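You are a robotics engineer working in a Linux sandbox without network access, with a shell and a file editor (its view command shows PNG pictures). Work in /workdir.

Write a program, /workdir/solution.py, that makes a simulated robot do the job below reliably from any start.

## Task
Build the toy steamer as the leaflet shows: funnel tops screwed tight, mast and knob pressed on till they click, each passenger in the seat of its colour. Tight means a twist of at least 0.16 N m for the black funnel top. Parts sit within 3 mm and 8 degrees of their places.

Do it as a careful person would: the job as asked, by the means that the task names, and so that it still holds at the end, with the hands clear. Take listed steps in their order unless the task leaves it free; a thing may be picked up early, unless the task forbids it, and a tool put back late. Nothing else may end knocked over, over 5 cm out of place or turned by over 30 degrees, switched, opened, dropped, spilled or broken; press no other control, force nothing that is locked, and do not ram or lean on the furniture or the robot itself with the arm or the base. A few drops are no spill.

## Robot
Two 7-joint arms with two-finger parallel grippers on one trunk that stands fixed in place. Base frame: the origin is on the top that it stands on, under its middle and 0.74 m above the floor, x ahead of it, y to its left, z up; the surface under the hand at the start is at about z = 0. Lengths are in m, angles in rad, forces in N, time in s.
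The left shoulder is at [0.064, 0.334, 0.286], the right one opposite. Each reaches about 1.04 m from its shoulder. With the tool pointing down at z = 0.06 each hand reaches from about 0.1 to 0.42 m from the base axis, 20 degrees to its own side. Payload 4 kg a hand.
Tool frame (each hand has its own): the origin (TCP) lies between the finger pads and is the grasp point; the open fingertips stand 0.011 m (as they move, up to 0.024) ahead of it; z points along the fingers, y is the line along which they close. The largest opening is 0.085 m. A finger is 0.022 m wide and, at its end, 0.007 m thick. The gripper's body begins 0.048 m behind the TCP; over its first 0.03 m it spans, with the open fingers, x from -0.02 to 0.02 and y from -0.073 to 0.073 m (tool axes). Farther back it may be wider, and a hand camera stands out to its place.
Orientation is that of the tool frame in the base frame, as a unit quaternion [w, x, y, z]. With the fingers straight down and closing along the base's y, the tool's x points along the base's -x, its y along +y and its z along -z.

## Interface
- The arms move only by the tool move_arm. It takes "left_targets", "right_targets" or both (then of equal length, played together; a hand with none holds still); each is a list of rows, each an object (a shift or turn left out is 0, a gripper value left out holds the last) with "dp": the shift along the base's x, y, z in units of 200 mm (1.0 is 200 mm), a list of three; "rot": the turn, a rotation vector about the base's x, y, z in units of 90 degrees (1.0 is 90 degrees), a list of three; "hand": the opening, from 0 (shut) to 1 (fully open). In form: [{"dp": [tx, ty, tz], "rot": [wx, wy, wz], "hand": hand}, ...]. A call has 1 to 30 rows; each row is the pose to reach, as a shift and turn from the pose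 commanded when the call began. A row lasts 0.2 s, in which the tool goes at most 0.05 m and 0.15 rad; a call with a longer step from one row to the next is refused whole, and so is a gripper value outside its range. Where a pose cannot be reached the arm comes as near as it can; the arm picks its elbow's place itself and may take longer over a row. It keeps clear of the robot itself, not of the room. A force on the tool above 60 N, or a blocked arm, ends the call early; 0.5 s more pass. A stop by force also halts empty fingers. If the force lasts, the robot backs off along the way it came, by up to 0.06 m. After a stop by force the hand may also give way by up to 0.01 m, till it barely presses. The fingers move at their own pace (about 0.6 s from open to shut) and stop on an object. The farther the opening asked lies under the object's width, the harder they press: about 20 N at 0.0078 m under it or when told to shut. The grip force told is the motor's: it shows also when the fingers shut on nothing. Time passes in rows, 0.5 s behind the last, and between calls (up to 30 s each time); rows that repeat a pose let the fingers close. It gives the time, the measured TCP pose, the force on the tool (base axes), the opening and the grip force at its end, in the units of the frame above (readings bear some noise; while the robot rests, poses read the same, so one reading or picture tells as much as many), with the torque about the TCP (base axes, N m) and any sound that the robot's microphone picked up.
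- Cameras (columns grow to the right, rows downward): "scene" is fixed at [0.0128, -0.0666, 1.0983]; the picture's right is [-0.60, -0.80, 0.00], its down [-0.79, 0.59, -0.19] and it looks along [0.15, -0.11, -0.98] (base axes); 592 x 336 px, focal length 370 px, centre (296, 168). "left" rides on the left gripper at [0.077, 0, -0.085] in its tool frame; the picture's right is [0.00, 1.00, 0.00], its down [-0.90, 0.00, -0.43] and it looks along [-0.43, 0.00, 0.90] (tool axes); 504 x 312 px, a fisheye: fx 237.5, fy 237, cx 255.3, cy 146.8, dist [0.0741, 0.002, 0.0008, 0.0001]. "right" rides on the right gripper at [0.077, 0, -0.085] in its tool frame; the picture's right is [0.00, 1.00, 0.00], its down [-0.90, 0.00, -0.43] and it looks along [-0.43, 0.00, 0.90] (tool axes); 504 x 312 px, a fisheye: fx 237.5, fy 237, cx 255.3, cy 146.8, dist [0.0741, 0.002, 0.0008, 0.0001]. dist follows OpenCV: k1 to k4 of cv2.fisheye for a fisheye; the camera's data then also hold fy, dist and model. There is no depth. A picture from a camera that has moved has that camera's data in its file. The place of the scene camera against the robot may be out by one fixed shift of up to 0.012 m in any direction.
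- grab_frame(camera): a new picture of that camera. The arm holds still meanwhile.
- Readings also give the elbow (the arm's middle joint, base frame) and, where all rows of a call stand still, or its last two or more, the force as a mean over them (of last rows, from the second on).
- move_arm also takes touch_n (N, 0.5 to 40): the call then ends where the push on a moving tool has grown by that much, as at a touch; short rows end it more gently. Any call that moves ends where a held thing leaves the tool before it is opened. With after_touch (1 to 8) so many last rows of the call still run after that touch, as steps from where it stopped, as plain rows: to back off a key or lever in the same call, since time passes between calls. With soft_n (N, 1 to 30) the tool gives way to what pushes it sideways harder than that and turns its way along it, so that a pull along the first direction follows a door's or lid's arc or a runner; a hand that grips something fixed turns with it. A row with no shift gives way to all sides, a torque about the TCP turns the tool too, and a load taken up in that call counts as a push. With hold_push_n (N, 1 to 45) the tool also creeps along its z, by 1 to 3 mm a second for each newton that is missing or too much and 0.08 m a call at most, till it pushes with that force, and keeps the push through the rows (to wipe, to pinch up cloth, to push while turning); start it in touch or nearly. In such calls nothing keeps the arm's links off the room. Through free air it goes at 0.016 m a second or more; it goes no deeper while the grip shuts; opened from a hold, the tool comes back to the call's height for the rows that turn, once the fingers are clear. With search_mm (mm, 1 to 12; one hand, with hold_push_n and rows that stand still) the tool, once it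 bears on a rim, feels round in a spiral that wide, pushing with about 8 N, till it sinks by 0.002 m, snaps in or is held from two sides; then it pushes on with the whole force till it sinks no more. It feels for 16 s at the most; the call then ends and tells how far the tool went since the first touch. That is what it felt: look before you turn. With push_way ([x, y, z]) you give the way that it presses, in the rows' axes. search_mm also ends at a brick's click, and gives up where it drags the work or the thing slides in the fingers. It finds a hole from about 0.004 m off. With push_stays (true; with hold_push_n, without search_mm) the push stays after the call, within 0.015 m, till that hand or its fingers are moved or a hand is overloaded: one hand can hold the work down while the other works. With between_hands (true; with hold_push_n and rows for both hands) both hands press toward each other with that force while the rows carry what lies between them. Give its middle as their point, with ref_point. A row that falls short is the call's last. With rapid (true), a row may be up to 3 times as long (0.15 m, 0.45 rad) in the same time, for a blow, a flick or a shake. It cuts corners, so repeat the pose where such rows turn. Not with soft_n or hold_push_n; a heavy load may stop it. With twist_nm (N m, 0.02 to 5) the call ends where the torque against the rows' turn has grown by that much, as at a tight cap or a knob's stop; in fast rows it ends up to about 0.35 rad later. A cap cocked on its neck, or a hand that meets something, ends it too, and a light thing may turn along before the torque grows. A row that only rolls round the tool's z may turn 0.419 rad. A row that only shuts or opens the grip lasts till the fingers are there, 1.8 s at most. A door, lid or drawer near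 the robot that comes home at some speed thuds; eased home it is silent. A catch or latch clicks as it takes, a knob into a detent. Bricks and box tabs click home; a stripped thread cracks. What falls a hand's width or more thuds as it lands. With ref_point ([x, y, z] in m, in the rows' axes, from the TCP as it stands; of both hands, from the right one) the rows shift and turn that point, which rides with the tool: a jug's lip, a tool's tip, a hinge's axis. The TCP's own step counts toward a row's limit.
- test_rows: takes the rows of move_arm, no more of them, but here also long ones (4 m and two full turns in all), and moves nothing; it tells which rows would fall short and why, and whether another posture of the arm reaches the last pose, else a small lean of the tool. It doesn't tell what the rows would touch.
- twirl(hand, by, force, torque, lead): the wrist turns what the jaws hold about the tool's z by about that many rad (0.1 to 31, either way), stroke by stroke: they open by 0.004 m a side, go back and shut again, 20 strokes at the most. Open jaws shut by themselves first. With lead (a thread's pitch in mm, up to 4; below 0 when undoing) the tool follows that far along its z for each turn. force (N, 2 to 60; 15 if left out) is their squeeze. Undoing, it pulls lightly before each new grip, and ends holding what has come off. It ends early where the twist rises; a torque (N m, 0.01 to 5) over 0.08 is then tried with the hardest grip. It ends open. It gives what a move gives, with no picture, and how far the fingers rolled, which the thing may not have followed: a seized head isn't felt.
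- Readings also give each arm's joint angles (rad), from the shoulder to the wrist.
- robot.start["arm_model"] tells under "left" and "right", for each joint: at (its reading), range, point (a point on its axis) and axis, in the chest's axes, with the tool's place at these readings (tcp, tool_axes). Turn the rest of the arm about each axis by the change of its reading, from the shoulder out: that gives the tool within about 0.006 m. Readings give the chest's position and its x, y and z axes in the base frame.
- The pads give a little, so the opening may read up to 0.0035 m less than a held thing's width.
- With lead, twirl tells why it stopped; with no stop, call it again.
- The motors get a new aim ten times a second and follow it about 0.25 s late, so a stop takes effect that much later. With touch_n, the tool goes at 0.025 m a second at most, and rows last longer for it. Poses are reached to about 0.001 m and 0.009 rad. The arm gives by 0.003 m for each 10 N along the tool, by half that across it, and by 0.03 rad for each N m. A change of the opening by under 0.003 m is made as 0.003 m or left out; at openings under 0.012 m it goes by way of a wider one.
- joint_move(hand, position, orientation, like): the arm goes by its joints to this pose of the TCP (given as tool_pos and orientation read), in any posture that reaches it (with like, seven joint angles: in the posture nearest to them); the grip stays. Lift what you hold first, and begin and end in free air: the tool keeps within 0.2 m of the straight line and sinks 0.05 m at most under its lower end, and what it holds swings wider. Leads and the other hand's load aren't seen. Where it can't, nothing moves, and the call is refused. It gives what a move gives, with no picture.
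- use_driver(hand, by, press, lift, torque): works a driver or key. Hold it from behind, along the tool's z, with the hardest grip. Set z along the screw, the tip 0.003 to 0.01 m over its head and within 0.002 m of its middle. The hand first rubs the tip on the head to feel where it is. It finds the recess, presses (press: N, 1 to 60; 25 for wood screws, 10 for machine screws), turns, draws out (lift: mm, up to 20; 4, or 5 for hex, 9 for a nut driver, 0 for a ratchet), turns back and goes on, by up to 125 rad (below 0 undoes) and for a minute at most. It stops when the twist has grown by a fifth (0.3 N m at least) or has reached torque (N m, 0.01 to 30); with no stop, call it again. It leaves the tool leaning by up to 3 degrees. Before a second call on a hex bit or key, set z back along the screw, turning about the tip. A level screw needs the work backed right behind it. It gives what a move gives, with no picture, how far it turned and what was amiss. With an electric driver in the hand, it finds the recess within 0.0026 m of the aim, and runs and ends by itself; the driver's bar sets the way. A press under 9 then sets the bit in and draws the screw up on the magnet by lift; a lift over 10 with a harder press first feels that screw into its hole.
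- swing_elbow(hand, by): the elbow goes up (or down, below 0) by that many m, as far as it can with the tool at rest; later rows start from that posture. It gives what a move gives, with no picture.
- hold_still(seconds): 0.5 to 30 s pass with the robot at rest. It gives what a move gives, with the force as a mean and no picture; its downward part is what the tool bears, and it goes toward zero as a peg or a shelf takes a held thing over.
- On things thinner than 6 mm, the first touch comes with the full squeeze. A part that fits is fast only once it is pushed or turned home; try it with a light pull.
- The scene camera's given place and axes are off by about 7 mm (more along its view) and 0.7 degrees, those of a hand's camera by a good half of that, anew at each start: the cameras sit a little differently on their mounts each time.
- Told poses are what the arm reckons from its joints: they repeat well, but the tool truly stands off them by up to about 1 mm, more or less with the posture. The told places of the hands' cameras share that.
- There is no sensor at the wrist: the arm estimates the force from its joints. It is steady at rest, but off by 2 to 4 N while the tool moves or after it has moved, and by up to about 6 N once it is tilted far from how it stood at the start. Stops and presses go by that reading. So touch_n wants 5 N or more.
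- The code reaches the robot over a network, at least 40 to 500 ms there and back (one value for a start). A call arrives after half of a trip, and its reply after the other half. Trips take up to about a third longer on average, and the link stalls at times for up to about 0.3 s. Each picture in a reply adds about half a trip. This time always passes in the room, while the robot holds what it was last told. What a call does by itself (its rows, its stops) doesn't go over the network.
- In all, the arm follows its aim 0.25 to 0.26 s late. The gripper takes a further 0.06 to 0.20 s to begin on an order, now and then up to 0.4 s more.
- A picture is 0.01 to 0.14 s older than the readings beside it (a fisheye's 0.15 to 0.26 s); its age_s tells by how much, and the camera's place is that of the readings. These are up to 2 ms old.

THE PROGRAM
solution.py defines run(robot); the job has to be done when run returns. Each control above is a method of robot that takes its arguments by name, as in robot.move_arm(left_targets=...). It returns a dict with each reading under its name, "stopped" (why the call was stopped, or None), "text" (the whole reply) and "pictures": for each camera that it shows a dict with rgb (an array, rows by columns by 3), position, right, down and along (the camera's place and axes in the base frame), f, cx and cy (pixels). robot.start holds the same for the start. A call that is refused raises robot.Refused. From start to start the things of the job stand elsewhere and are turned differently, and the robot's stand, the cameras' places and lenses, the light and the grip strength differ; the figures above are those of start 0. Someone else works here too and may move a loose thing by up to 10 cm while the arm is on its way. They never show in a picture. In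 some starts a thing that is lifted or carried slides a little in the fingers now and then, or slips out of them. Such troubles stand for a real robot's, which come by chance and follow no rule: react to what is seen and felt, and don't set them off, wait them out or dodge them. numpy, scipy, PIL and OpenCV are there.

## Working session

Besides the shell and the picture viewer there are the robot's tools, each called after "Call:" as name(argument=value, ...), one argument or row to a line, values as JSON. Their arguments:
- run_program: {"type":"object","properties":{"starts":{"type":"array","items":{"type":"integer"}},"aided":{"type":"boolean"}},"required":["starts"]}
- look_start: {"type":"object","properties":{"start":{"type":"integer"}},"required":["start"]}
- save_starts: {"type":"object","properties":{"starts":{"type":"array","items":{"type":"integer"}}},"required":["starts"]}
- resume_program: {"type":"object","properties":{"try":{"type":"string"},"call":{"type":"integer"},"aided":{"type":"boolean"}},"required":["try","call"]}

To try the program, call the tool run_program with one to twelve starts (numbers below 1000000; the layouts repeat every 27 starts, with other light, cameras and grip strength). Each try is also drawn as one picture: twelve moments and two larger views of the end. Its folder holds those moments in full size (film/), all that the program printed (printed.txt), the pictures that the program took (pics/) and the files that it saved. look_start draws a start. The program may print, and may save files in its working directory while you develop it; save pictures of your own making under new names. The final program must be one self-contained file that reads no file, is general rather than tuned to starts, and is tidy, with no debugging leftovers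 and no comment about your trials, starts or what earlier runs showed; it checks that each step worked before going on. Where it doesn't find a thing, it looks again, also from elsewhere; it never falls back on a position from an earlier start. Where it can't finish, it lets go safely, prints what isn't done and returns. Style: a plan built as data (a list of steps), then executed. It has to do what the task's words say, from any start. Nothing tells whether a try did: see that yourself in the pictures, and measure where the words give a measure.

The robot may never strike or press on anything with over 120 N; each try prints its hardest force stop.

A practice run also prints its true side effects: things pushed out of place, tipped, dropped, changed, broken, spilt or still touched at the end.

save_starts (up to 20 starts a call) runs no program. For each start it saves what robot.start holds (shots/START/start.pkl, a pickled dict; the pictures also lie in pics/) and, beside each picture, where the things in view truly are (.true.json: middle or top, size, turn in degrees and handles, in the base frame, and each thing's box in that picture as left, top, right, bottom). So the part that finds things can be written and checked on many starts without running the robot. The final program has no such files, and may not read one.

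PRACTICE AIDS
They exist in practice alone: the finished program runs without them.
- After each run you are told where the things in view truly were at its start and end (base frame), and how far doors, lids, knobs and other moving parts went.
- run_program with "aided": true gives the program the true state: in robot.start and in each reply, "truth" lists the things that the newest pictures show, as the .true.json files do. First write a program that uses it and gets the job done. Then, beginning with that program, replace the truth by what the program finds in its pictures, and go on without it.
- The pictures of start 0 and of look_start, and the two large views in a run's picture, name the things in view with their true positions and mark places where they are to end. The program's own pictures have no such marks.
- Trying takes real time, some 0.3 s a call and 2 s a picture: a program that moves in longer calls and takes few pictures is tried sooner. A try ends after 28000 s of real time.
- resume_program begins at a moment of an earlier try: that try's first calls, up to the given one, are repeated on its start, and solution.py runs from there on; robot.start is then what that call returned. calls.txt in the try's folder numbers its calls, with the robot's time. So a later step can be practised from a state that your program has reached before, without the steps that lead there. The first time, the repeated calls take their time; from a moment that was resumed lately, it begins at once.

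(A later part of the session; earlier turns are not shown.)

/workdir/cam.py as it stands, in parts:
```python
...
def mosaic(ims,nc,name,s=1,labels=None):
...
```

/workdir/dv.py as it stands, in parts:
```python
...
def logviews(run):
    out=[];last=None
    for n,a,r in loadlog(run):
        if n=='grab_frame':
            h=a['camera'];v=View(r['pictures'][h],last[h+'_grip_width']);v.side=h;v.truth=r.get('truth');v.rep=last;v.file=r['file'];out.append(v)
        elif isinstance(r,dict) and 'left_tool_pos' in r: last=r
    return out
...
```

```bash
cd /workdir; cat src/a_head.py src/b_shapes.py
```

```text
"""Builds the toy steamer of the leaflet with two arms and their hand cameras."""
from dataclasses import dataclass, field
from functools import cached_property
from itertools import product

import cv2
import numpy as np
from scipy.spatial.transform import Rotation

MM = 1e-3
DEG = np.pi / 180
UP = np.array([0.0, 0.0, 1.0])


# ---------------------------------------------------------------- poses

def shift(x=0.0, y=0.0, z=0.0):
    pose = np.eye(4)
    pose[:3, 3] = x, y, z
    return pose


def turn(x=0.0, y=0.0, z=0.0):
    pose = np.eye(4)
    pose[:3, :3] = cv2.Rodrigues(np.array([x, y, z], float))[0]
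    return pose


def inverse(pose):
    result = np.eye(4)
    result[:3, :3] = pose[:3, :3].T
    result[:3, 3] = -pose[:3, :3].T @ pose[:3, 3]
    return result


def moved(pose, points):
    return np.asarray(points, float) @ pose[:3, :3].T + pose[:3, 3]


def nudged(pose, change, pivot=(0.0, 0.0, 0.0)):
    """The pose after a shift and a turn along the outer axes, the turn about a point of the body."""
    centre = moved(pose, pivot)
    return shift(*(centre + change[:3])) @ turn(*change[3:6]) @ shift(*-centre) @ pose


def placed(pose, position):
    result = pose.copy()
    result[:3, 3] = position
    return result


def raised(pose, height):
    return shift(z=height) @ pose


def rotation_between(first, second):
    return Rotation.from_matrix(second[:3, :3] @ first[:3, :3].T).as_rotvec()


def heading(pose):
    return np.arctan2(pose[1, 0], pose[0, 0])


def wrapped(angle, period=2 * np.pi):
    return (angle + period / 2) % period - period / 2


def norm(vectors):
    return np.linalg.norm(vectors, axis=-1)


def unit(vectors):
    return vectors / (norm(vectors)[..., None] + 1e-12)


# ---------------------------------------------------------------- shapes

class Solid:
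    """A convex body, given in mm as a stack of level rings that run counter-clockwise."""

    def __init__(self, rings, colour=None, top=None, contrast=(0, 0, 0), spacing=2.0):
        self.rings = np.asarray(rings, float) * MM
        self.colour, self.top = colour, top or colour
        self.contrast = unit(np.array(contrast, float))
        self.spacing = spacing * MM
        self.flat = len(self.rings) == 1
        self.corners = self.rings.reshape(-1, 3)
        self.centre = (self.corners.min(0) + self.corners.max(0)) / 2
        self.radius = norm(self.corners - self.centre).max()
        ahead = np.roll(self.rings, -1, axis=1)
        sides = unit(np.cross(ahead[1:] - self.rings[:-1], self.rings[1:] - ahead[:-1]))
        self.normals = np.vstack([sides.reshape(-1, 3), -UP, UP])
        anchors = np.vstack([self.rings[:-1].reshape(-1, 3), self.rings[0, 0], self.rings[-1, 0]])
        self.offsets = (self.normals * anchors).sum(1)

    @cached_property
    def edges(self):
        """Points along all edges, with each edge's direction and its two faces."""
        levels, count, _ = self.rings.shape
        last = len(self.normals) - 1
        faces = np.vstack([np.full(count, last - 1), np.arange(last - 1).reshape(-1, count), np.full(count, last)])
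        start = np.vstack([self.corners, self.rings[:-1].reshape(-1, 3)])
        end = np.vstack([np.roll(self.rings, -1, axis=1).reshape(-1, 3), self.rings[1:].reshape(-1, 3)])
        one = np.r_[faces[:-1].ravel(), np.roll(faces[1:-1], 1, axis=1).ravel()]
        other = np.r_[faces[1:].ravel(), faces[1:-1].ravel()]
        pieces = np.maximum(1, np.round(norm(end - start) / self.spacing)).astype(int)
        edge = np.repeat(np.arange(len(start)), pieces)
        along = np.concatenate([(np.arange(n) + 0.5) / n for n in pieces])[:, None]
        return start[edge] + along * (end - start)[edge], unit(end - start)[edge], one[edge], other[edge]

    def contour(self, eye):
        """Points of the outline and of the sharp edges that face the eye; their directions; outward ways."""
        points, tangents, one, other = self.edges
        facing = self.normals @ eye > self.offsets
        sharp = (self.normals[one] * self.normals[other]).sum(1) < 0.5
        shown = (facing[one] != facing[other]) | (facing[one] & sharp)
        outward = points - self.centre if self.flat else self.normals[one] + self.normals[other]
        return points[shown], tangents[shown], outward[shown]

    @cached_property
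    def skin(self):
        """Points spread over the faces, away from the edges, with normals and colours."""
        count = self.rings.shape[1]
        ahead = np.roll(self.rings, -1, axis=1)
        spots = [(0.5, 0.5)] if count > 8 else list(product((0.2, 0.5, 0.8), (0.3, 0.7)))
        points, faces = [], []
        for across, high in spots:
            line = self.rings + across * (ahead - self.rings)
            points.append((line[:-1] + high * (line[1:] - line[:-1])).reshape(-1, 3))
            faces.append(np.arange(len(self.normals) - 2))
        for face, ring in ((-2, self.rings[0]), (-1, self.rings[-1])):
            rim = np.vstack([ring, (ring + np.roll(ring, -1, axis=0)) / 2]) if count <= 8 else ring
            for share in (0.55, 0.8):
                points.append(ring.mean(0) + share * (rim - ring.mean(0)))
                faces.append(np.full(len(rim), face))
        points, faces = np.vstack(points), np.concatenate(faces)
        return points, self.normals[faces], np.where(faces == -1, self.top, self.colour)

    def gap(self, points):
        """About how far points lie outside; below 0 they lie inside."""
        return (points @ self.normals.T - self.offsets).max(-1)

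    def hides(self, points, eye, margin):
        """Whether the body, grown by the margin, lies between each point and the eye."""
        hidden = np.zeros(len(points), bool)
        rays = eye - points
        near = norm(np.cross(unit(rays), self.centre - points)) < self.radius + margin
        if self.flat or not near.any():
            return hidden
        depth = self.offsets + margin - points[near] @ self.normals.T
        rate = rays[near] @ self.normals.T
        when = depth / np.where(np.abs(rate) < 1e-12, 1e-12, rate)
        enters = np.where(rate < 0, when, 0).max(1).clip(0)
        leaves = np.where(rate >= 0, when, 1).min(1)
        hidden[near] = leaves > enters
        return hidden


def level(outline, z):
    return np.c_[outline, np.full(len(outline), float(z))]


def oval(half_x, half_y, count=32):
    angle = np.arange(count) * 2 * np.pi / count
    return np.c_[half_x * np.cos(angle), half_y * np.sin(angle)]


def oblong(x0, x1, y0, y1):
    return np.array([[x0, y0], [x1, y0], [x1, y1], [x0, y1]], float)


def prism(outline, z0, z1, *colours, **options):
    return Solid([level(outline, z0), level(outline, z1)], *colours, **options)


def block(length, width, z0, z1, *colours, **options):
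    return prism(oblong(-length / 2, length / 2, -width / 2, width / 2), z0, z1, *colours, **options)


def lathe(profile, *colours, at=(0, 0), count=32, **options):
    return Solid([level(oval(r, r, count) + at, z) for r, z in profile], *colours, **options)


def rod(diameter, z0, z1, *colours, **options):
    return lathe([(diameter / 2, z0), (diameter / 2, z1)], *colours, **options)


def hole(diameter, z, at=(0, 0)):
    return lathe([(diameter / 2, z)], "any", at=at, count=16)


@dataclass(eq=False)
class Shape:
    """A thing's bodies, from the middle of its foot. Bodies without a colour only hide and obstruct."""
    name: str
    solids: list
    period: float = 0.0
    width: float = 0.0
    grip_level: float = 0.0
    reversible: bool = False

    @cached_property
    def corners(self):
        return np.vstack([solid.corners for solid in self.solids])

    @cached_property
    def height(self):
        return self.corners[:, 2].max()

    @cached_property
    def radius(self):
        return norm(self.corners[:, :2]).max()

    @cached_property
    def middle(self):
        return UP * self.height / 2

    @cached_property
    def cloud(self):
        points = np.vstack([solid.edges[0] for solid in self.solids if not solid.flat])
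        return thinned(points, 4 * MM)

    @cached_property
    def skin(self):
        parts = [solid.skin for solid in self.solids if solid.colour and not solid.flat]
        points, normals, colours = (np.concatenate(column) for column in zip(*parts))
        spacing = max(3 * MM, self.radius / 12)
        keep = thinning(points + spacing * normals, spacing)
        return points[keep], normals[keep], colours[keep]

    def hides(self, points, eye, margin):
        return np.any([solid.hides(points, eye, margin) for solid in self.solids], axis=0)

    def contour(self, eye):
        parts = [(*solid.contour(eye), solid.contrast) for solid in self.solids if solid.colour]
        points, tangents, outward = (np.vstack([part[i] for part in parts]) for i in range(3))
        contrast = np.vstack([np.tile(part[3], (len(part[0]), 1)) for part in parts])
        shown = ~self.hides(points, eye, -0.2 * MM)
        return points[shown], tangents[shown], outward[shown], contrast[shown]


def thinning(points, spacing):
    return np.unique(np.round(points / spacing).astype(int), axis=0, return_index=True)[1]


def thinned(points, spacing):
    return points[thinning(points, spacing)]


def hull_outline():
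    stern = np.linspace(0, np.pi / 2, 16)
    bow = np.linspace(0, 1, 24)
    side = np.vstack([np.c_[-127.2 - 47.9 * np.cos(stern), 57.6 * np.sin(stern)],
                      np.c_[64.8 + 110.2 * bow, 57.6 * (1 - bow ** 2.36)]])
    return np.vstack([side[::-1], side[1:-1] * [1, -1]])


def rounded(length, width, radius):
    corner = oval(radius, radius, 20)[:6]
    corners = [corner + [length / 2 - radius, width / 2 - radius]]
    corners.append(corners[0][::-1] * [-1, 1])
    return np.vstack([*corners, -corners[0], -corners[1]])


def passenger(colour):
    return Shape(f"{colour} passenger", [
        lathe([(8.2, 0), (8.9, 1), (8.9, 26), (7.9, 29), (5.5, 31.5)], colour),
        lathe([(4.5, 31.5), (7.2, 35), (8, 39), (7.2, 43)], "wood"),
        rod(17.8, 43, 45, colour), lathe([(6.1, 45), (5.5, 49)], colour)], width=18 * MM, grip_level=14 * MM)


DECK_LEVEL = 40
POSTS = [(12, 0), (-48, 0)]
SEATS = {"blue": (-101, 42), "purple": (-101, -42), "yellow": (63, 42), "green": (63, -42)}
SEAT_CONTRAST = {"blue": (-1, -0.6, 0.3), "purple": (-0.5, -1, 0.3), "green": (-1, -0.2, -0.5)}

HULL = Shape("hull", [
    prism(hull_outline(), DECK_LEVEL - 4, DECK_LEVEL, "wood", contrast=(1, 0.3, 0), spacing=3),
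    *[rod(25.2, DECK_LEVEL, 47, colour, at=SEATS[colour], contrast=way) for colour, way in SEAT_CONTRAST.items()],
    rod(25.2, DECK_LEVEL, 47, at=SEATS["yellow"]),
    *[rod(10, DECK_LEVEL, 138, at=at, count=12) for at in POSTS],
    rod(8, DECK_LEVEL, 62, at=(-150, 0), count=12), rod(8, DECK_LEVEL, 50, at=(125, 0), count=12)],
    period=2 * np.pi)
TRAY_FLOOR, TRAY_RIM = 5, 14
TRAY = Shape("tray", [prism(rounded(320, 240, 20), TRAY_RIM - 2, TRAY_RIM, "wood", contrast=(1, -0.5, -0.7), spacing=5)],
             period=np.pi)
LEAFLET = Shape("leaflet", [Solid([level(oblong(-75, 75, -210, 210), 0), level(oblong(73, 75, -210, 210), 258)],
                                  "white", spacing=6)], period=2 * np.pi)
BOAT = Shape("lifeboat", [prism(oval(27, 9.5, 40), 0, 15, "orange", "white")],
             period=np.pi, width=19 * MM, grip_level=4 * MM)
SALOON = Shape("saloon", [block(120, 54, 0, 30, "white"), hole(11, 30, (30, 0)), hole(11, 30, (-30, 0))],
               period=np.pi, width=54 * MM, grip_level=19 * MM, reversible=True)
DECK = Shape("upper deck", [block(124, 58, 0, 8, "blue"), hole(11, 8, (30, 0)), hole(11, 8, (-30, 0))],
             period=np.pi, width=58 * MM, grip_level=-4 * MM, reversible=True)
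CABIN = Shape("cabin", [block(32, 40, 0, 25, "yellow"), block(34, 42, 25, 28, "green")],
              period=np.pi, width=42 * MM, grip_level=11 * MM)
WHEELHOUSE = Shape("wheelhouse", [block(32, 40, 0, 51, "white"), block(34, 42, 51, 54, "red")],
                   period=np.pi, width=42 * MM, grip_level=26 * MM)
FUNNEL = Shape("funnel", [rod(30, 0, 34, "red"), hole(11, 34)], width=30 * MM, grip_level=12 * MM, reversible=True)
BAND = Shape("funnel band", [rod(30, 0, 12, "white"), hole(11, 12)],
             width=30 * MM, grip_level=2.5 * MM, reversible=True)
TOP = Shape("funnel top", [rod(29.8, 0, 22, "black")], width=30 * MM, grip_level=6 * MM)
BUOY = Shape("lifebuoy", [lathe([(15.2, 0), (16.6, 2), (16.6, 8.5), (15.4, 10.3)], "striped"), hole(11.3, 10.3)],
             width=33 * MM, grip_level=2 * MM, reversible=True)
MAST = Shape("mast", [rod(16, 0, 72, "wood"), rod(9, 72, 117, "wood")], width=16 * MM, grip_level=50 * MM)
BASKET = Shape("basket", [rod(27, 0, 16, "green", "greenish"), hole(22, 16)], width=27 * MM, grip_level=3 * MM)
KNOB = Shape("knob", [lathe([(8.8, 0), (10.3, 5), (10.8, 10), (10.2, 14), (8.4, 17.5), (5.7, 20.2), (2.4, 21.7)], "yellow")],
             width=21 * MM, grip_level=3 * MM)
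PASSENGERS = {colour: passenger(colour) for colour in SEATS}


# ---------------------------------------------------------------- the hand

MAX_OPENING = 85 * MM
CAMERA_TILT = 25.5 * DEG
CAMERA_MOUNT = shift(0.077, 0, -0.085) @ turn(y=-CAMERA_TILT) @ turn(z=np.pi / 2)


def fingertip(opening):
    """How far ahead of the TCP the fingertips stand."""
    return np.sqrt(57.1 ** 2 - (opening / MM / 2 - 4.9) ** 2) * MM - 32 * MM


def hand_shape(opening):
    """The hand in the tool frame: first what its own camera sees of it, then the rest."""
    inner, tip = opening / MM / 2, fingertip(opening) / MM
    solids = []
    for side in (1, -1):
        def section(half_x, y0, y1, z):
            return level(oblong(-half_x, half_x, *sorted((side * y0, side * y1))), z)
        solids += [
            Solid([section(11, inner, inner + 11, tip - 37), section(11, inner, inner + 7, tip)], spacing=4),
            Solid([section(15, inner - 1, inner + 32, tip - 60), section(15, inner, inner + 30, tip - 43),
                   section(13, inner, inner + 11, tip - 37)], spacing=6),
            Solid([section(19.5, 5, 50 + inner / 2, -82), section(19.5, inner - 3, inner + 32, tip - 55)], spacing=6)]
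    solids += [block(36, 70, -100, -59, spacing=6), rod(77, -150, -96, count=16, spacing=12),
               prism(oblong(38, 101, -17, 17), -128, -80, spacing=10),
               prism(oblong(30, 82, -46, 46), -164, -137, spacing=12), rod(84, -320, -150, count=12, spacing=20)]
    return Shape("hand", solids)


SEEN_OF_HAND = 8
```

```bash
cd /workdir; cat src/c_vision.py
```

```text
# ---------------------------------------------------------------- pictures

def ramp(values, low, high):
    return np.clip((values - low) / (high - low), 0, 1)


# colour: (hue, hue tolerance, least saturation, greatest saturation)
HUES = {"red": (0, 13, 0.42, 2), "orange": (26, 10, 0.66, 2), "yellow": (49, 9, 0.5, 2),
        "green": (125, 32, 0.4, 2), "blue": (217, 18, 0.3, 2), "purple": (276, 26, 0.25, 2),
        "wood": (37, 18, 0.14, 0.8), "table": (125, 45, 0.1, 0.42), "greenish": (125, 45, 0.1, 2)}


class View:
    """A picture of a hand's camera, with the camera's pose and what the hand covers of it."""

    def __init__(self, picture, opening, correction=np.eye(4), held=None):
        self.rgb = np.asarray(picture["rgb"], np.float32)
        self.focal = np.array([picture["f"], picture.get("fy", picture["f"])])
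        self.centre = np.array([picture["cx"], picture["cy"]])
        self.distortion = np.asarray(picture["dist"], float)
        axes = np.array([picture["right"], picture["down"], picture["along"]]).T
        self.told = shift(*picture["position"])
        self.told[:3, :3] = Rotation.from_matrix(axes).as_matrix()
        self.tool = self.told @ inverse(CAMERA_MOUNT)
        self.camera = self.told @ correction
        self.opening, self.held = opening, held
        self.colours = {}

    def pixels(self, points):
        """Where points in the camera's own axes show."""
        off_axis = norm(points[..., :2]) + 1e-12
        angle = np.arctan2(off_axis, points[..., 2])
        bent = angle * np.polyval([*self.distortion[::-1], 1], angle ** 2)
        return self.centre + self.focal * points[..., :2] * (bent / off_axis)[..., None]

    def project(self, points):
        return self.pixels(moved(inverse(self.camera), points))

    def mask(self, bodies):
        """Which pixels are clear of the picture's rim and of these bodies in the tool frame."""
        rows, columns = self.rgb.shape[:2]
        free = np.zeros((rows, columns), np.uint8)
        cv2.circle(free, tuple(self.centre.astype(int).tolist()), int(1.1 * self.focal[0]), 1, -1)
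        for solid, pose in bodies:
            outline = self.project(moved(self.tool @ pose, solid.edges[0]))
            cv2.fillConvexPoly(free, cv2.convexHull(np.round(outline).astype(np.int32)), 0)
        return cv2.erode(free, np.ones((7, 7), np.uint8), borderValue=0).astype(np.float32)

    @cached_property
    def clear(self):
        bodies = [(solid, np.eye(4)) for solid in hand_shape(self.opening).solids[:SEEN_OF_HAND]]
        if self.held:
            bodies += [(solid, self.held.pose) for solid in self.held.shape.solids]
        return self.mask(bodies)

    @cached_property
    def clear_in_hand(self):
        return self.mask([(solid, np.eye(4)) for solid in hand_shape(self.opening).solids[6:SEEN_OF_HAND]])

    @cached_property
    def hsv(self):
        return cv2.split(cv2.cvtColor(cv2.GaussianBlur(self.rgb, (0, 0), 0.8) / 255, cv2.COLOR_RGB2HSV))

    def colour(self, name):
        """How well each pixel agrees with a colour, or with any of a tuple of colours, from 0 to 1."""
        if name not in self.colours:
            hue, saturation, value = self.hsv
            if isinstance(name, tuple):
                match = np.max([self.colour(one) for one in name], axis=0)
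            elif name == "striped":
                match = cv2.dilate(self.colour(("red", "white")), np.ones((3, 3)))
            elif name == "white":
                match = ramp(saturation, 0.3, 0.18) * ramp(value, 0.3, 0.42) * (1 - self.colour("table"))
            elif name == "black":
                match = np.maximum(ramp(value, 0.33, 0.22), ramp(value, 0.68, 0.5) * ramp(saturation, 0.3, 0.2)
                                   * (1 - self.colour("table")))
            else:
                middle, spread, least, most = HUES[name]
                match = (ramp(np.abs(wrapped(hue - middle, 360)), 1.3 * spread, 0.8 * spread) * ramp(value, 0.05, 0.1)
                         * ramp(saturation, 0.8 * least, 1.1 * least) * ramp(saturation, 1.1 * most, 0.9 * most))
            self.colours[name] = match.astype(np.float32)
        return self.colours[name]

    @cached_property
    def grain(self):
        """The direction of the edges as a doubled angle, of length 1 on strong edges."""
        smooth = cv2.GaussianBlur(self.rgb, (0, 0), 1.0)
        gx, gy = (cv2.Sobel(smooth, -1, dx, 1 - dx, scale=1 / 8) for dx in (1, 0))
        xx, yy, xy = (gx * gx).sum(2), (gy * gy).sum(2), (gx * gy).sum(2)
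        return np.dstack([xx - yy, 2 * xy]) / (xx + yy + 30)[..., None]

    def edges(self, pixels, normals, contrast, reach):
        """How far along its normal the nearest clear edge lies from each pixel, and how strong that is."""
        steps = np.arange(-reach - 1, reach + 1.01, 0.25)
        line = pixels[:, None] + steps[:, None] * normals[:, None]
        aside = (normals[:, ::-1] * [1, -1])[:, None]
        profile = sum(sample(self.rgb, line + k * aside, cv2.INTER_CUBIC) for k in (-1, 0, 1)) / 3
        slope, steps = (profile[:, :-6] - profile[:, 6:]) / 1.5, steps[4:-4]
        strength = np.where(contrast.any(1)[:, None], (slope * contrast[:, None]).sum(2), norm(slope))
        before, here, after = strength[:, :-2], strength[:, 1:-1], strength[:, 2:]
        peaks = np.where((here >= before) & (here > after), here, 0).clip(0)
        best = np.arange(len(pixels)), np.argmax(np.sqrt(peaks) * np.exp(-0.5 * (steps / reach) ** 2), axis=1)
        bend = np.minimum(before[best] - 2 * here[best] + after[best], -1e-6)
        return steps[best[1]] + 0.125 * np.clip((before[best] - after[best]) / bend, -1, 1), peaks[best]


def sample(image, pixels, method=cv2.INTER_LINEAR):
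    """The image's values at pixels, 0 outside it."""
    grid = np.asarray(pixels, np.float32)
    if grid.size == 0:
        return np.zeros(grid.shape[:-1] + image.shape[2:], np.float32)
    values = cv2.remap(image, grid if grid.ndim == 3 else grid[None], None, method)
    return values if grid.ndim == 3 else values[0]


# ---------------------------------------------------------------- fitting shapes to pictures

@dataclass(eq=False)
class Thing:
    shape: Shape
    pose: np.ndarray

    @property
    def position(self):
        return self.pose[:3, 3]

    @property
    def middle(self):
        return moved(self.pose, self.shape.middle)


@dataclass
class Sight:
    """A shape in one view, and the other things that may hide it there."""
    view: View
    shape: Shape
    others: list = field(default_factory=list)
    in_hand: bool = False

    def shown(self, points, pose):
        """Which of the shape's points the picture shows."""
        world = moved(pose, points)
        clear = self.view.clear_in_hand if self.in_hand else self.view.clear
        shown = sample(clear, self.view.project(world)) > 0.99
        for other in self.others:
            back = inverse(other.pose)
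            eye = moved(back, self.view.camera[:3, 3])
            shown[shown] = ~other.shape.hides(moved(back, world[shown]), eye, 1.5 * MM)
        return shown

    def contour(self, pose):
        """The contour's points that show, their pixels, normals and contrasts; and what share of all they are."""
        in_camera = inverse(self.view.camera) @ pose
        points, tangents, outward, contrast = self.shape.contour(inverse(in_camera)[:3, 3])
        pixels = self.view.pixels(moved(in_camera, points))
        along, out = (self.view.pixels(moved(in_camera, points + MM * way)) - pixels for way in (tangents, outward))
        normals = unit(along[:, ::-1] * [1, -1])
        normals *= np.where((normals * out).sum(1) < 0, -1, 1)[:, None]
        shown = self.shown(points, pose)
        return points[shown], pixels[shown], normals[shown], contrast[shown], shown.mean()

    def measure(self, pose, reach):
        """Contour points with the pixels of the edges found beside them, their normals and weights."""
        points, pixels, normals, contrast, _ = self.contour(pose)
        if not len(points):
            return points, pixels, normals, np.zeros(0)
        offsets, strength = self.view.edges(pixels, normals, contrast, reach)
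        apart = pixels[None] - pixels[:, None]
        across = np.abs((apart * normals[:, None]).sum(2))
        crowded = ((across > 0.7) & (across < 2.8) & (norm(apart) < across + 1) & (np.abs(normals @ normals.T) > 0.9))
        weights = ramp(strength, 4, 12) * np.where(crowded.any(1), 0.15, 1)
        return points, pixels + offsets[:, None] * normals, normals, weights

    def agreement(self, pose):
        """The shares of the contour that shows, of that which lies on edges, and of the skin in its colour."""
        _, pixels, normals, contrast, share = self.contour(pose)
        if len(pixels) < 12:
            return 0.0, 0.0, 0.0
        offsets, strength = self.view.edges(pixels, normals, contrast, 2.0)
        aligned = (sample(self.view.grain, pixels) * doubled(normals)).sum(1) > 0.1
        on_edges = np.mean(ramp(np.abs(offsets), 1.6, 0.6) * ramp(strength, 2, 6) * aligned)
        points, faces, colours = self.shape.skin
        eye = moved(inverse(pose), self.view.camera[:3, 3])
        shown = ((unit(eye - points) * faces).sum(1) > 0.3) & ~self.shape.hides(points, eye, -0.2 * MM)
        shown &= self.shown(points, pose)
        spots = self.view.project(moved(pose, points))
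        match = [sample(self.view.colour(name), spots[shown & (colours == name)]) for name in set(colours)]
        return share, on_edges, np.concatenate(match).mean() if shown.any() else 0.0

    def slide(self, pose, shifts):
        """Of the pose under each of these shifts, the one whose contour lies best on edges, and its score."""
        points, _, normals, _, share = self.contour(pose)
        if len(points) < 12:
            return pose, 0.0
        every = max(1, len(points) // 80)
        pixels = self.view.project(moved(pose, points[::every]) + shifts[:, None])
        scores = (sample(self.view.grain, pixels) * doubled(normals[::every])).sum(2).mean(1)
        scores -= 0.05 * norm(shifts) / norm(shifts).max()
        return shift(*shifts[scores.argmax()]) @ pose, scores.max() * min(1, 2 * share)


def doubled(normals):
    return np.c_[normals[:, 0] ** 2 - normals[:, 1] ** 2, 2 * normals[:, 0] * normals[:, 1]]


def square(half, step, axes=(0, 1)):
    line = np.arange(-round(half / step), round(half / step) + 1) * step
    shifts = np.zeros((len(line) ** 2, 3))
    shifts[:, list(axes)] = list(product(line, line))
    return shifts


EDGE_NOISE = 0.6


def adjust(sights, poses_of, spreads, reaches, start=None):
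    """Finds the parameters, each expected at 0 within its spread, that lay the sights' contours on the edges.

    poses_of gives the shape's pose in each sight for some parameters. Returns them and their uncertainties.
    """
    spreads = np.asarray(spreads, float)
    free = np.flatnonzero(spreads)
    values = np.zeros(len(spreads)) if start is None else np.array(start, float)
    for reach in reaches:
        found = [sight.measure(pose, reach) for sight, pose in zip(sights, poses_of(values))]
        trust = np.concatenate([weights for *_, weights in found])

        def errors(trial):
            return np.concatenate([((sight.view.project(moved(pose, points)) - pixels) * normals).sum(1)
                                   for sight, pose, (points, pixels, normals, _) in zip(sights, poses_of(trial), found)])

        error = errors(values)
        slopes = np.array([(errors(values + 1e-5 * step) - error) / 1e-5 for step in np.eye(len(values))[free]]).T
        change = np.zeros(len(free))
        for _ in range(5):
            weights = trust / (1 + ((error + slopes @ change) / (0.3 * reach)) ** 2) / EDGE_NOISE ** 2
            stiffness = slopes.T @ (weights[:, None] * slopes) + np.diag(spreads[free] ** -2)
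            change = -np.linalg.solve(stiffness, slopes.T @ (weights * error) + values[free] / spreads[free] ** 2)
        values[free] += change
    doubts = np.zeros(len(values))
    doubts[free] = np.sqrt(np.diag(np.linalg.inv(stiffness)))
    return values, doubts


@dataclass
class Match:
    """A fitted pose and how well the picture bears it out."""
    pose: np.ndarray
    shown: float
    on_edges: float
    in_colour: float

    @property
    def score(self):
        return (self.on_edges + 0.6 * self.in_colour) * min(1, 0.5 + self.shown)

    @property
    def good(self):
        return self.shown > 0.1 and self.on_edges > 0.5 and self.in_colour > 0.4


def fit(sight, pose, spreads, reaches=(3, 2, 1.5, 1.5)):
    """Refines a pose; the spreads say how freely it may shift along and turn about the base's axes."""
    middle = sight.shape.middle
    change, _ = adjust([sight], lambda values: [nudged(pose, values, middle)], spreads, reaches)
    pose = nudged(pose, change, middle)
    return Match(pose, *sight.agreement(pose))


def resting(shape, pose, lift=0.0):
    """The spreads of a thing that rests on a level surface."""
    spins_freely = shape.period == 0 and abs(pose[2, 2]) > 0.9
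    return [0.02, 0.02, lift, 0, 0, 0 if spins_freely else 0.2]


def track(sight, pose, lift=0.0):
    """Finds a resting thing within a few mm of where it is expected."""
    pose, _ = sight.slide(pose, square(6 * MM, 1 * MM))
    reaches = (6, 4, 3, 2, 1.5, 1.5) if sight.shape.radius > 0.1 else (3, 2, 1.5, 1.5)
    return fit(sight, pose, resting(sight.shape, pose, lift), reaches)


def probes(shape, attitude):
    """Spots that show the shape's colours from any place above it, and spots around it that don't."""
    points, normals, colours = shape.skin
    every = max(1, len(points) // 60)
    names = tuple(sorted(set(colours)))
    eye = moved(inverse(attitude), 10 * UP)
    upward = np.flatnonzero((normals @ attitude[2, :3] > 0.45) & ~shape.hides(points, eye, -0.2 * MM))
    upward = upward[::max(1, len(upward) // 40)]
    inside = moved(attitude, (points - 2.5 * MM * normals)[::every])
    tops = moved(attitude, points[upward])
    corners = moved(attitude, shape.corners)
    rim = cv2.convexHull(corners[:, :2].astype(np.float32))[:, 0]
    widest = corners[norm(corners[:, None, :2] - rim).min(1) < 0.1 * MM, 2]
    side = np.roll(rim, -1, axis=0) - rim
    marks = np.linspace(0, norm(side).sum(), 25)[:-1] + 1e-4
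    edge = np.searchsorted(np.cumsum(norm(side)), marks)
    around = rim[edge] + unit(side[edge]) * (marks - np.cumsum(norm(side))[edge] + norm(side[edge]))[:, None]
    around = level(around + unit(side[edge][:, ::-1] * [1, -1]) * max(4 * MM, shape.radius / 20), widest.max() if shape.radius < 0.2 else widest.min())
    return ([(spot, tuple(name for name in names if name != "greenish"), 0.5 / len(inside)) for spot in inside]
            + [(spot, name, 0.5 / len(tops)) for spot, name in zip(tops, colours[upward])]
            + [(spot, names, -0.5 / len(around)) for spot in around])


def proposals(sight, attitudes, area, most):
    """Poses inside the area (x0, x1, y0, y1) at which the picture shows the shape's colours, the best first."""
    shape, view = sight.shape, sight.view
    step = max(2 * MM, shape.radius / 45)
    cell, rim = 6, int((shape.radius + shape.height) / step) + 6
    counts = [int(np.ceil((area[i + 1] - area[i]) / step / cell)) * cell for i in (0, 2)]
    lines = [area[2 * i] + step * np.arange(-rim, counts[i] + rim) for i in (0, 1)]
    ground = np.stack(np.meshgrid(*lines, indexing="ij"), axis=-1)
    pixels, maps, found = {}, {}, []
    for attitude in attitudes:
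        spots = probes(shape, attitude)
        span = shape.period if abs(attitude[2, 2]) > 0.5 else 2 * np.pi
        reach = max(norm(spot[:2]) for spot, _, _ in spots)
        for yaw in np.linspace(0, span, max(1, int(span * reach / step / 3)), endpoint=False):
            spun, score = turn(z=yaw), np.zeros(counts, np.float32)
            for spot, name, weight in spots:
                height = round(spot[2] / (2 * step))
                if height not in pixels:
                    pixels[height] = view.project(np.dstack([ground, np.full(ground.shape[:2], 2 * step * height)]))
                if (height, name) not in maps:
                    match = view.clear * view.colour(name) + 0.3 * (1 - view.clear)
                    maps[height, name] = sample(match - 0.3, pixels[height]) + 0.3
                i, j = np.round(spun[:2, :2] @ spot[:2] / step).astype(int) + rim
                score += weight * maps[height, name][i:i + counts[0], j:j + counts[1]]
            cells = score.reshape(counts[0] // cell, cell, -1, cell).swapaxes(1, 2).reshape(counts[0] // cell, -1, cell ** 2)
            for i, j in zip(*np.nonzero(cells.max(2) > 0.3)):
                di, dj = divmod(cells[i, j].argmax(), cell)
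                found.append((cells[i, j].max(), ground[rim + cell * i + di, rim + cell * j + dj], spun @ attitude))
    found.sort(key=lambda entry: -entry[0])
    return [shift(*place) @ attitude for _, place, attitude in found[:most]]


def search(sight, attitudes, area, count=1, lift=0.0):
    """Finds up to so many things of a shape that rest in the area in one of these attitudes."""
    shape = sight.shape
    faint = "wood" in shape.skin[2] and shape.radius < 0.05
    poses = proposals(sight, attitudes, area, 1500 if faint else 25 if shape.radius > 0.1 else 100 * count)
    slid = sorted((sight.slide(pose, square(7.5 * MM, 1.5 * MM)) for pose in poses), key=lambda entry: -entry[1])
    tried, matches = [], []
    for pose, score in slid:
        if score < 0.2 or len(tried) >= 4 + 2 * count:
            break
        if all(norm(pose[:3, 3] - old[:3, 3]) > 5 * MM or norm(rotation_between(pose, old)) > 0.3 for old in tried):
            tried.append(pose)
            matches.append(track(sight, pose, lift))
    chosen = []
    for match in sorted((match for match in matches if match.good), key=lambda match: -match.score):
        if all(norm(moved(match.pose, shape.middle) - moved(old.pose, shape.middle)) > 15 * MM for old in chosen):
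            chosen.append(match)
    return chosen[:count]


def calibrate(views, hull):
    """How the camera truly sits on its mount, from views of the bare hull from several sides; and the hull's pose."""
    def correction(values):
        return shift(*values[:3]) @ turn(*values[3:6])

    def poses_of(values):
        pose = nudged(hull, values[6:12])
        return [view.camera @ inverse(view.told @ correction(values)) @ shift(*wobble) @ pose
                for view, wobble in zip(views, values[12:].reshape(-1, 3))]

    spreads = [5 * MM] * 3 + [0.01] * 3 + [0.02, 0.02, 0, 0, 0, 0.1] + [0.3 * MM] * 3 * len(views)
    values, _ = adjust([Sight(view, HULL) for view in views], poses_of, spreads, (12, 9, 6, 4, 3, 2, 1.5, 1.5))
    return correction(values), nudged(hull, values[6:12])
```

```bash
cd /workdir; cat src/d_arm.py; cat dv.py; cat devtail.py; cat cam.py
```

```text
# ---------------------------------------------------------------- arms

UPPER_ARM, FOREARM, HAND_LENGTH = 0.4208, 0.3143, 0.3095
JOINT_LIMITS = np.array([2.9, 2.1, 2.9, 2.49, 2.9, 1.95, 2.9])
MOST_ROWS = 30


class Trouble(Exception):
    """An attempt did not go as planned."""


def pointing(yaw, lean=0.0):
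    """The tool pointing down with its camera toward yaw, and leaning over to the camera's side by lean."""
    return turn(z=yaw) @ turn(y=lean) @ turn(x=np.pi)


class Arm:
    """One arm. It takes and gives poses as its own camera sees them, which is a little off its readings."""

    def __init__(self, robot, side):
        self.robot, self.side = robot, side
        model = robot.start["arm_model"][side]
        self.shoulder = np.array(robot.start["chest position"]) + [*model["point"][0][:2], 0]
        self.senses = np.where(np.arange(7) % 2, 1, np.sign(model["axis"][0][2]))
        self.correction = np.eye(4)
        self.bias = np.zeros(3)
        self.held = None
        self.note(robot.start)
        self.aim = self.measured

    def note(self, reply):
        w, x, y, z = reply[f"{self.side}_orientation"]
        self.measured = shift(*reply[f"{self.side}_tool_pos"])
        self.measured[:3, :3] = Rotation.from_quat([x, y, z, w]).as_matrix()
        self.opening = reply[f"{self.side}_grip_width"]
        self.joints = np.array(reply[f"{self.side}_joint angles"])
        return reply

    @property
    def tool(self):
        return shift(*self.bias) @ self.aim

    def posture(self, tool):
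        """The joint angles that put the tool there with the elbow up, or None."""
        wrist = tool[:3, 3] - HAND_LENGTH * tool[:3, 2] - self.shoulder
        span = norm(wrist)
        if not 0.2 < span < UPPER_ARM + FOREARM - 0.015 or norm(wrist[:2]) < 0.12:
            return None
        swing = np.arctan2(wrist[1], wrist[0])
        bend = np.arccos((span ** 2 - UPPER_ARM ** 2 - FOREARM ** 2) / (2 * UPPER_ARM * FOREARM))
        tilt = np.arccos(wrist[2] / span) - np.arcsin(FOREARM * np.sin(bend) / span)
        hand = (inverse(turn(z=swing) @ turn(y=tilt + bend)) @ tool)[:3, :3]
        joints = np.array([swing, tilt, 0, bend, -np.arctan2(hand[1, 2], hand[0, 2]), np.arccos(hand[2, 2]),
                           wrapped(np.pi - np.arctan2(hand[2, 1], -hand[2, 0]))])
        return joints * self.senses if (np.abs(joints) < JOINT_LIMITS).all() and joints[5] > 0.25 else None

    def tool_at(self, joints):
        q = joints * self.senses
        return (shift(*self.shoulder) @ turn(z=q[0]) @ turn(y=q[1]) @ shift(z=UPPER_ARM) @ turn(z=-q[2])
                @ turn(y=q[3]) @ shift(z=FOREARM) @ turn(z=-q[4]) @ turn(y=q[5]) @ shift(z=HAND_LENGTH)
                @ turn(z=np.pi - q[6]))

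    def play(self, ways, spins, opening=None, **options):
        """Plays rows of shifts and turns from the present aim, and keeps track of where the aim ends up."""
        rows = [{"dp": (way / 0.2).tolist(), "rot": (spin / (np.pi / 2)).tolist()} for way, spin in zip(ways, spins)]
        if opening is not None:
            rows[0]["hand"] = float(np.clip(opening / MAX_OPENING, 0, 1))
        reply = self.note(self.robot.move_arm(**{f"{self.side}_targets": rows}, **options))
        start, goal = self.aim, nudged(self.aim, np.r_[ways[-1], spins[-1]])
        if reply["stopped"] and not spins[-1].any():
            line = unit(ways[-1])
            goal = shift(*line * (line @ (self.measured - start)[:3, 3])) @ start
        arrived = norm((self.measured - goal)[:3, 3]) < 4 * MM and norm(rotation_between(goal, self.measured)) < 0.03
        self.aim = goal if arrived else self.measured
        return reply, arrived

    def move(self, target, step=0.04, opening=None):
        """Goes to a pose in a straight line through free air."""
        way, spin = (target - self.tool)[:3, 3], rotation_between(self.tool, target)
        count = int(max(1, np.ceil(norm(way) / step), np.ceil(norm(spin) / 0.13)))
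        if count >= MOST_ROWS:
            self.move(nudged(self.tool, np.r_[way, spin] / 2), step, opening)
            return self.move(target, step, opening)
        shares = np.r_[np.arange(1, count + 1) / count, 1][:, None]
        reply, arrived = self.play(shares * way, shares * spin, opening)
        if reply["stopped"] or not arrived:
            raise Trouble(f"the {self.side} arm did not get there ({reply['stopped'] or 'out of reach'})")

    def swing(self, target):
        """Goes to a pose by the joints, and ends with the elbow up."""
        goal = shift(*-self.bias) @ target
        x, y, z, w = Rotation.from_matrix(goal[:3, :3]).as_quat().tolist()
        try:
            reply = self.note(self.robot.joint_move(hand=self.side, position=goal[:3, 3].tolist(),
                                                    orientation=[w, x, y, z], like=self.posture(target).tolist()))
        except self.robot.Refused as refusal:
            raise Trouble(f"the {self.side} arm refused to go there ({refusal})")
        arrived = norm((self.measured - goal)[:3, 3]) < 6 * MM and not reply["stopped"]
        self.aim = goal if arrived else self.measured
        if not arrived:
            raise Trouble(f"the {self.side} arm did not get there ({reply['stopped']})")

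    def set_opening(self, opening):
        self.play(np.zeros((1, 3)), np.zeros((1, 3)), opening)

    def look(self):
        self.note(self.robot.hold_still(seconds=0.5))
        picture = self.robot.grab_frame(camera=self.side)["pictures"][self.side]
        view = View(picture, self.opening, self.correction, self.held)
        self.bias = (view.tool - self.measured)[:3, 3]
        return view


import pickle,sys,time,glob
import numpy as np
exec(''.join(open(f).read() for f in sorted(glob.glob('/workdir/src/[a-c]_*.py'))))
from cam import mosaic,save
np.set_printoptions(precision=2,suppress=True,linewidth=170)
def corr25(h):
    m=np.load('/workdir/cal25b.npy')[:12].reshape(2,6)[int(h=='right')]
    return shift(*m[:3])@turn(*-m[3:])
def mkview(l,held=None): return View(l['pic'],l['rep'][l['hand']+'_grip_width'],corr25(l['hand']),held)
def overlay(sight,pose,size=None,s=5,meas=False):
    v=sight.view;P,px,n,c,_=sight.contour(pose)
    allp=v.project(moved(pose,sight.shape.corners));ctr=(allp.min(0)+allp.max(0))/2
    if size is None: half=(allp.max(0)-allp.min(0)).max()/2+8
    else: half=size/2
    s=300/(2*half) if s is None else s
    N=int(2*half*s);M=np.array([[s,0,N/2-s*ctr[0]],[0,s,N/2-s*ctr[1]]])
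    im=cv2.warpAffine(v.rgb,M,(N,N),flags=cv2.INTER_CUBIC).clip(0,255).astype(np.uint8)
    for p in px: cv2.circle(im,tuple(np.round((M@[*p,1])*8).astype(int).tolist()),8,(255,0,255),-1,cv2.LINE_AA,3)
    return im
NOM=[(BOAT,.292,.124),(BOAT,.292,.207),(SALOON,.455,.195),(DECK,.37,.195),(CABIN,.292,.277),(FUNNEL,.225,.195),(FUNNEL,.225,.267),(BUOY,.225,.123),
 (WHEELHOUSE,.452,-.423),(BAND,.378,-.423),(BAND,.304,-.423),(TOP,.452,-.495),(TOP,.378,-.495),(KNOB,.304,-.495),(MAST,.452,-.567),(BASKET,.378,-.567),
 (PASSENGERS['green'],.304,-.567),(PASSENGERS['yellow'],.23,-.423),(PASSENGERS['purple'],.23,-.495),(PASSENGERS['blue'],.23,-.567)]
def nompose(sh,x,y): return shift(x,y,0.013 if sh is DECK else 0.005)@turn(z=-np.pi/2)
def loadlog(run):
    L=pickle.load(open(f'/workdir/runs/{run}/log.pkl','rb'));fs=sorted(glob.glob(f'/workdir/runs/{run}/pics/*.png'),key=lambda f:int(f.split('/')[-1].split('_')[0]))
    fs=[f for f in fs if not f.split('/')[-1].startswith('000_')];k=0
    for n,a,r in L:
        if n=='grab_frame': r['pictures'][a['camera']]['rgb']=cv2.imread(fs[k])[:,:,::-1].copy();r['file']=fs[k];k+=1
    return L
def logviews(run):
    out=[];last=None
    for n,a,r in loadlog(run):
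        if n=='grab_frame':
            h=a['camera'];v=View(r['pictures'][h],last[h+'_grip_width']);v.side=h;v.truth=r.get('truth');v.rep=last;v.file=r['file'];out.append(v)
        elif isinstance(r,dict) and 'left_tool_pos' in r: last=r
    return out
SURV=[f'012_start{s}' for s in (1,3,5,8,11,14,17,20)]
def truthings(truth):
    hull=[x for x in truth if 'hull' in x['name']][0];dy=[x for x in truth if 'wheelhouse' in x['name']][0]['centre'][1]+0.423
    out=[Thing(sh,nompose(sh,x,y+dy)) for sh,x,y in NOM if sh is not FUNNEL]
    out+=[Thing(FUNNEL,shift(*x['centre'][:2],x['foot_top_z'][0])) for x in truth if x['name']=='red funnel']
    return out,dy


class _Recorder:
    def __init__(self, robot):
        self._robot, self.start, self.Refused = robot, robot.start, robot.Refused
        self.log = [("start", {}, robot.start)]

    def __getattr__(self, name):
        def call(**kwargs):
            try:
                reply = getattr(self._robot, name)(**kwargs)
            except self.Refused as refusal:
                self.log.append((name, kwargs, str(refusal)))
                raise
            self.log.append((name, kwargs, {**reply, "pictures": {k: {a: b for a, b in p.items() if a != "rgb"}
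                                                                  for k, p in reply.get("pictures", {}).items()}}))
            return reply
        return call


_plain_run = run


def run(robot):
    import pickle, time, traceback
    global REC
    REC = _Recorder(robot)
    np.set_printoptions(precision=2, suppress=True, linewidth=200)
    began = time.time(), time.process_time()
    try:
        _plain_run(REC)
    except Exception:
        traceback.print_exc(file=__import__("sys").stdout)
    finally:
        pickle.dump(REC.log, open("log.pkl", "wb"))
        print("\n" * 3 + f"real {time.time() - began[0]:.0f} s cpu {time.process_time() - began[1]:.0f} s")
import numpy as np, json, cv2
def load(png):
    d=json.load(open(png.replace('.png','.json')))
    for k in ('position','right','down','along','dist'):
        if k in d: d[k]=np.array(d[k],float)
    d['rgb']=cv2.imread(png)[:,:,::-1].copy()
    return d
def axes(p): return np.array([p['right'],p['down'],p['along']],float)
def project(p,X):
    c=(np.asarray(X,float)-p['position'])@axes(p).T
    if p.get('model')=='fisheye':
        r=np.hypot(c[...,0],c[...,1])+1e-12; th=np.arctan2(r,c[...,2]); k=p['dist']; t2=th*th
        s=th*(1+t2*(k[0]+t2*(k[1]+t2*(k[2]+t2*k[3]))))/r
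        return np.stack([p['cx']+p['f']*s*c[...,0],p['cy']+p['fy']*s*c[...,1]],-1)
    return np.stack([p['cx']+p['f']*c[...,0]/c[...,2],p['cy']+p['f']*c[...,1]/c[...,2]],-1)
def ray(p,uv):
    uv=np.asarray(uv,float)
    x=(uv[...,0]-p['cx'])/p['f']; y=(uv[...,1]-p['cy'])/p.get('fy',p['f'])
    if p.get('model')=='fisheye':
        rd=np.hypot(x,y)+1e-12; th=rd.copy(); k=p['dist']
        for _ in range(12):
            t2=th*th; th=rd/(1+t2*(k[0]+t2*(k[1]+t2*(k[2]+t2*k[3]))))
        d=np.stack([np.sin(th)*x/rd,np.sin(th)*y/rd,np.cos(th)],-1)
    else:
        d=np.stack([x,y,np.ones_like(x)],-1); d/=np.linalg.norm(d,axis=-1,keepdims=True)
    return d@axes(p)
def onz(p,uv,z):
    d=ray(p,uv); return p['position']+d*((z-p['position'][2])/d[...,2])[...,None]
def tri(obs):
    A=np.zeros((3,3));b=np.zeros(3)
    for p,uv in obs:
        d=ray(p,uv);M=np.eye(3)-np.outer(d,d);A+=M;b+=M@p['position']
    X=np.linalg.solve(A,b)
    return X,[np.linalg.norm(project(p,X)-uv) for p,uv in obs]
def ortho(p,o,u,v,nu,nv,res):
    a,b=np.meshgrid(np.arange(nu)*res,np.arange(nv)*res)
    X=np.asarray(o)+a[...,None]*np.asarray(u)+b[...,None]*np.asarray(v)
    uv=project(p,X).astype(np.float32)
    return cv2.remap(p['rgb'],uv[...,0],uv[...,1],cv2.INTER_CUBIC)
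def save(n,im,s=1):
    if s!=1: im=cv2.resize(im,None,fx=s,fy=s,interpolation=cv2.INTER_CUBIC)
    cv2.imwrite(n,im[:,:,::-1])
def mosaic(ims,nc,name,s=1,labels=None):
    ims=[cv2.resize(np.ascontiguousarray(i),None,fx=s,fy=s,interpolation=cv2.INTER_CUBIC) if s!=1 else i.copy() for i in ims]
    if labels is not None:
        for i,l in zip(ims,labels): cv2.putText(i,str(l),(4,16),0,0.55,(255,0,255),2)
    H=max(i.shape[0] for i in ims);W=max(i.shape[1] for i in ims)
    nr=-(-len(ims)//nc);o=np.zeros((nr*H,nc*W,3),np.uint8)
    for k,i in enumerate(ims): o[k//nc*H:k//nc*H+i.shape[0],k%nc*W:k%nc*W+i.shape[1]]=i
    save(name,o)
```

```bash
cd /workdir; tail -80 solution.py | head -50; cat t7.py; cat t6.py | head -60; ls runs/012_start1 runs/012_start1/pics | head -60
```

```text
        except self.robot.Refused as refusal:
            raise Trouble(f"the {self.side} arm refused to go there ({refusal})")
        arrived = norm((self.measured - goal)[:3, 3]) < 6 * MM and not reply["stopped"]
        self.aim = goal if arrived else self.measured
        if not arrived:
            raise Trouble(f"the {self.side} arm did not get there ({reply['stopped']})")

    def set_opening(self, opening):
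        self.play(np.zeros((1, 3)), np.zeros((1, 3)), opening)

    def look(self):
        self.note(self.robot.hold_still(seconds=0.5))
        picture = self.robot.grab_frame(camera=self.side)["pictures"][self.side]
        view = View(picture, self.opening, self.correction, self.held)
        self.bias = (view.tool - self.measured)[:3, 3]
        return view


def viewpoint(target,distance,yaw,lean,above=8*DEG):
    t=pointing(yaw,lean);cam=t@CAMERA_MOUNT
    ray=cam[:3,:3]@np.array([0,-np.sin(above),np.cos(above)])
    return shift(*(np.array(target)-distance*ray-cam[:3,3]))@t
def run(robot):
    L,R=Arm(robot,'left'),Arm(robot,'right')
    def go(A,*a):
        T=viewpoint(*a)
        if A.posture(T) is None: print('unreach',a);return
        t0=REC.log[-1][2].get('t') if isinstance(REC.log[-1][2],dict) else None
        try: A.swing(T)
        except Trouble as e: print(e);return
        e1=(A.measured-A.aim)[:3,3]*1000,rotation_between(A.aim,A.measured)*1000;t=REC.log[-1][2]['t']
        A.look();e2=(A.measured-A.aim)[:3,3]*1000
        print(A.side,t,T[:3,3],'err',*e1,e2,'dq',A.joints-A.posture(T),'fk',(A.tool_at(A.joints)-A.measured)[:3,3]*1000)
    go(R,(0.33,-0.5,0),0.36,0,-10*DEG)
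    go(R,(0.33,-0.5,0),0.28,-20*DEG,0)
    go(R,(0.15,-0.5,0),0.36,-30*DEG,20*DEG)
    R.swing(shift(0.29,-0.6,0.3)@pointing(-0.87))
    go(L,(0.38,-0.15,0),0.42,0,-15*DEG)
    for yaw,lean,d in ((0,0,.29),(-90,-10,.29),(90,-10,.29),(0,25,.29),(180,10,.29)): go(L,(0.3,-0.15,0.04),d,yaw*DEG,lean*DEG)
    go(L,(0.33,0.2,0),0.36,0,-10*DEG)
    go(L,(0.33,0.2,0),0.28,-20*DEG,0)
    go(L,(0.1,0.22,0),0.36,-40*DEG,20*DEG)
    L.swing(shift(0.29,0.6,0.3)@pointing(0.87))
    for yaw,lean,d in ((0,0,.29),(-90,-10,.29),(90,-10,.29),(0,25,.29),(180,10,.29)): go(R,(0.3,-0.15,0.04),d,yaw*DEG,lean*DEG)


class _Recorder:
    def __init__(self, robot):
        self._robot, self.start, self.Refused = robot, robot.start, robot.Refused
        self.log = [("start", {}, robot.start)]
from dv import *
CAL=pickle.load(open('cal12.pkl','rb'))
items=[]
for r in SURV:
    V=logviews(r);things,dy=truthings(V[3].truth);b=[t for t in things if t.shape is BUOY][0];bo=[t for t in things if t.shape is BOAT][0]
    for i in (3,4,9,10):
        v=V[i];v.camera=v.told@CAL[r,v.side]
        if Sight(v,BUOY).contour(b.pose)[4]<0.7: continue
        off=(track(Sight(v,BOAT),bo.pose).pose-bo.pose)[:3,3];items.append((v,shift(*off)@b.pose,False))
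A=pickle.load(open('runs/005_start25/log.pkl','rb'));B=pickle.load(open('runs/010_start25/log.pkl','rb'));T={l['tag']:l for l in B}
for l in [A[18],A[21],A[19],T['pre_buoy'],T['hand_buoy']]:
    v=mkview(l);hand=l['tag'].startswith('hand');off=(v.tool[:3,3]-l['rep'][l['hand']+'_tool_pos']);items.append((v,shift(*off)@raised(nompose(None,.225,.123),0.02*hand),hand))
for name,so in {'cur':BUOY.solids,'cur+h':BUOY.solids+[hole(11,11)],'rod10':[rod(33,0,10,'striped'),hole(11,10)],'rod11':[rod(33,0,11,'striped'),hole(11,11)],
  'rod12':[rod(33,0,12,'striped'),hole(11,12)],'r2':[lathe([(15.2,0),(16.6,2),(16.3,11)],'striped'),hole(11,11)],'r3':[lathe([(15.2,0),(16.6,2),(16.3,10)],'striped'),hole(11.5,10)]}.items():
    sh=Shape('b',so);a=[]
    for v,P,h in items:
        m=track(Sight(v,sh,in_hand=h),P);a.append([m.on_edges,norm((m.pose-P)[:2,3])*1000])
    a=np.array(a);print(name,np.percentile(a[:-5,0],[0,10,50]),np.percentile(a[:-5,1],[50,90,100]),'close',a[-5:,0],a[-5:,1])
from dv import *
CAL=pickle.load(open('cal12.pkl','rb'))
st={};ims=[]
for r in SURV:
    V=logviews(r);things,dy=truthings(V[3].truth)
    for i in (0,1,2,3,9,10,11):
        v=V[i];v.camera=v.told@CAL[r,v.side]
        for t in things+[Thing(TRAY,shift(.34,.195+dy)),Thing(TRAY,shift(.34,-.495+dy)),Thing(LEAFLET,shift(.567,-.15+dy))]:
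            s=Sight(v,t.shape,[o for o in things if o is not t and norm(o.position-t.position)<0.25])
            if s.contour(t.pose)[4]<(0.7 if t.shape.radius<0.1 else 0.25): continue
            d=norm(v.camera[:3,3]-t.position)
            if d>0.45 and t.shape.radius<0.1: continue
            m=track(s,t.pose)
            if norm((m.pose-t.pose)[:2,3])>(0.0022 if t.shape.radius<.1 else 0.006) or not m.good: ims.append(overlay(s,m.pose,s=None))
            st.setdefault(t.shape.name,[]).append([m.on_edges,m.in_colour,*(m.pose-t.pose)[:2,3]*1000,SURV.index(r),i])
for k,a in st.items():
    a=np.array(a);print(f'{k:18s}{len(a):3d} edges',np.percentile(a[:,0],[0,10,50]),'colour',np.percentile(a[:,1],[0,10,50]),a[a[:,1].argmin(),4:],'xy',np.median(a[:,2:4],0),'max',norm(a[:,2:4]).max().round(1))
print(len(ims));mosaic(ims[:18],6,'v/a.png',0.85)
runs/012_start1:
calls.txt
film
film.png
log.pkl
pics
printed.txt
solution.py

runs/012_start1/pics:
000_left.json
000_left.png
000_right.json
000_right.png
000_scene.json
000_scene.png
004_right.json
004_right.png
007_right.json
007_right.png
011_right.json
011_right.png
016_left.json
016_left.png
019_left.json
019_left.png
023_left.json
023_left.png
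027_left.json
027_left.png
031_left.json
031_left.png
035_left.json
035_left.png
039_left.json
039_left.png
042_left.json
042_left.png
046_left.json
046_left.png
052_right.json
052_right.png
056_right.json
056_right.png
060_right.json
060_right.png
064_right.json
064_right.png
068_right.json
068_right.png
```

```bash
cd /workdir; cat > /tmp/a.py <<'E'
exec(open('dv.py').read())
V=logviews('012_start3')
mosaic([V[i].rgb.astype(np.uint8) for i in (0,1,2,3,4,9,10,11,12)],3,'v/a.png',labels=[0,1,2,3,4,9,10,11,12])
E
python /tmp/a.py
```

```text
(no output)
```

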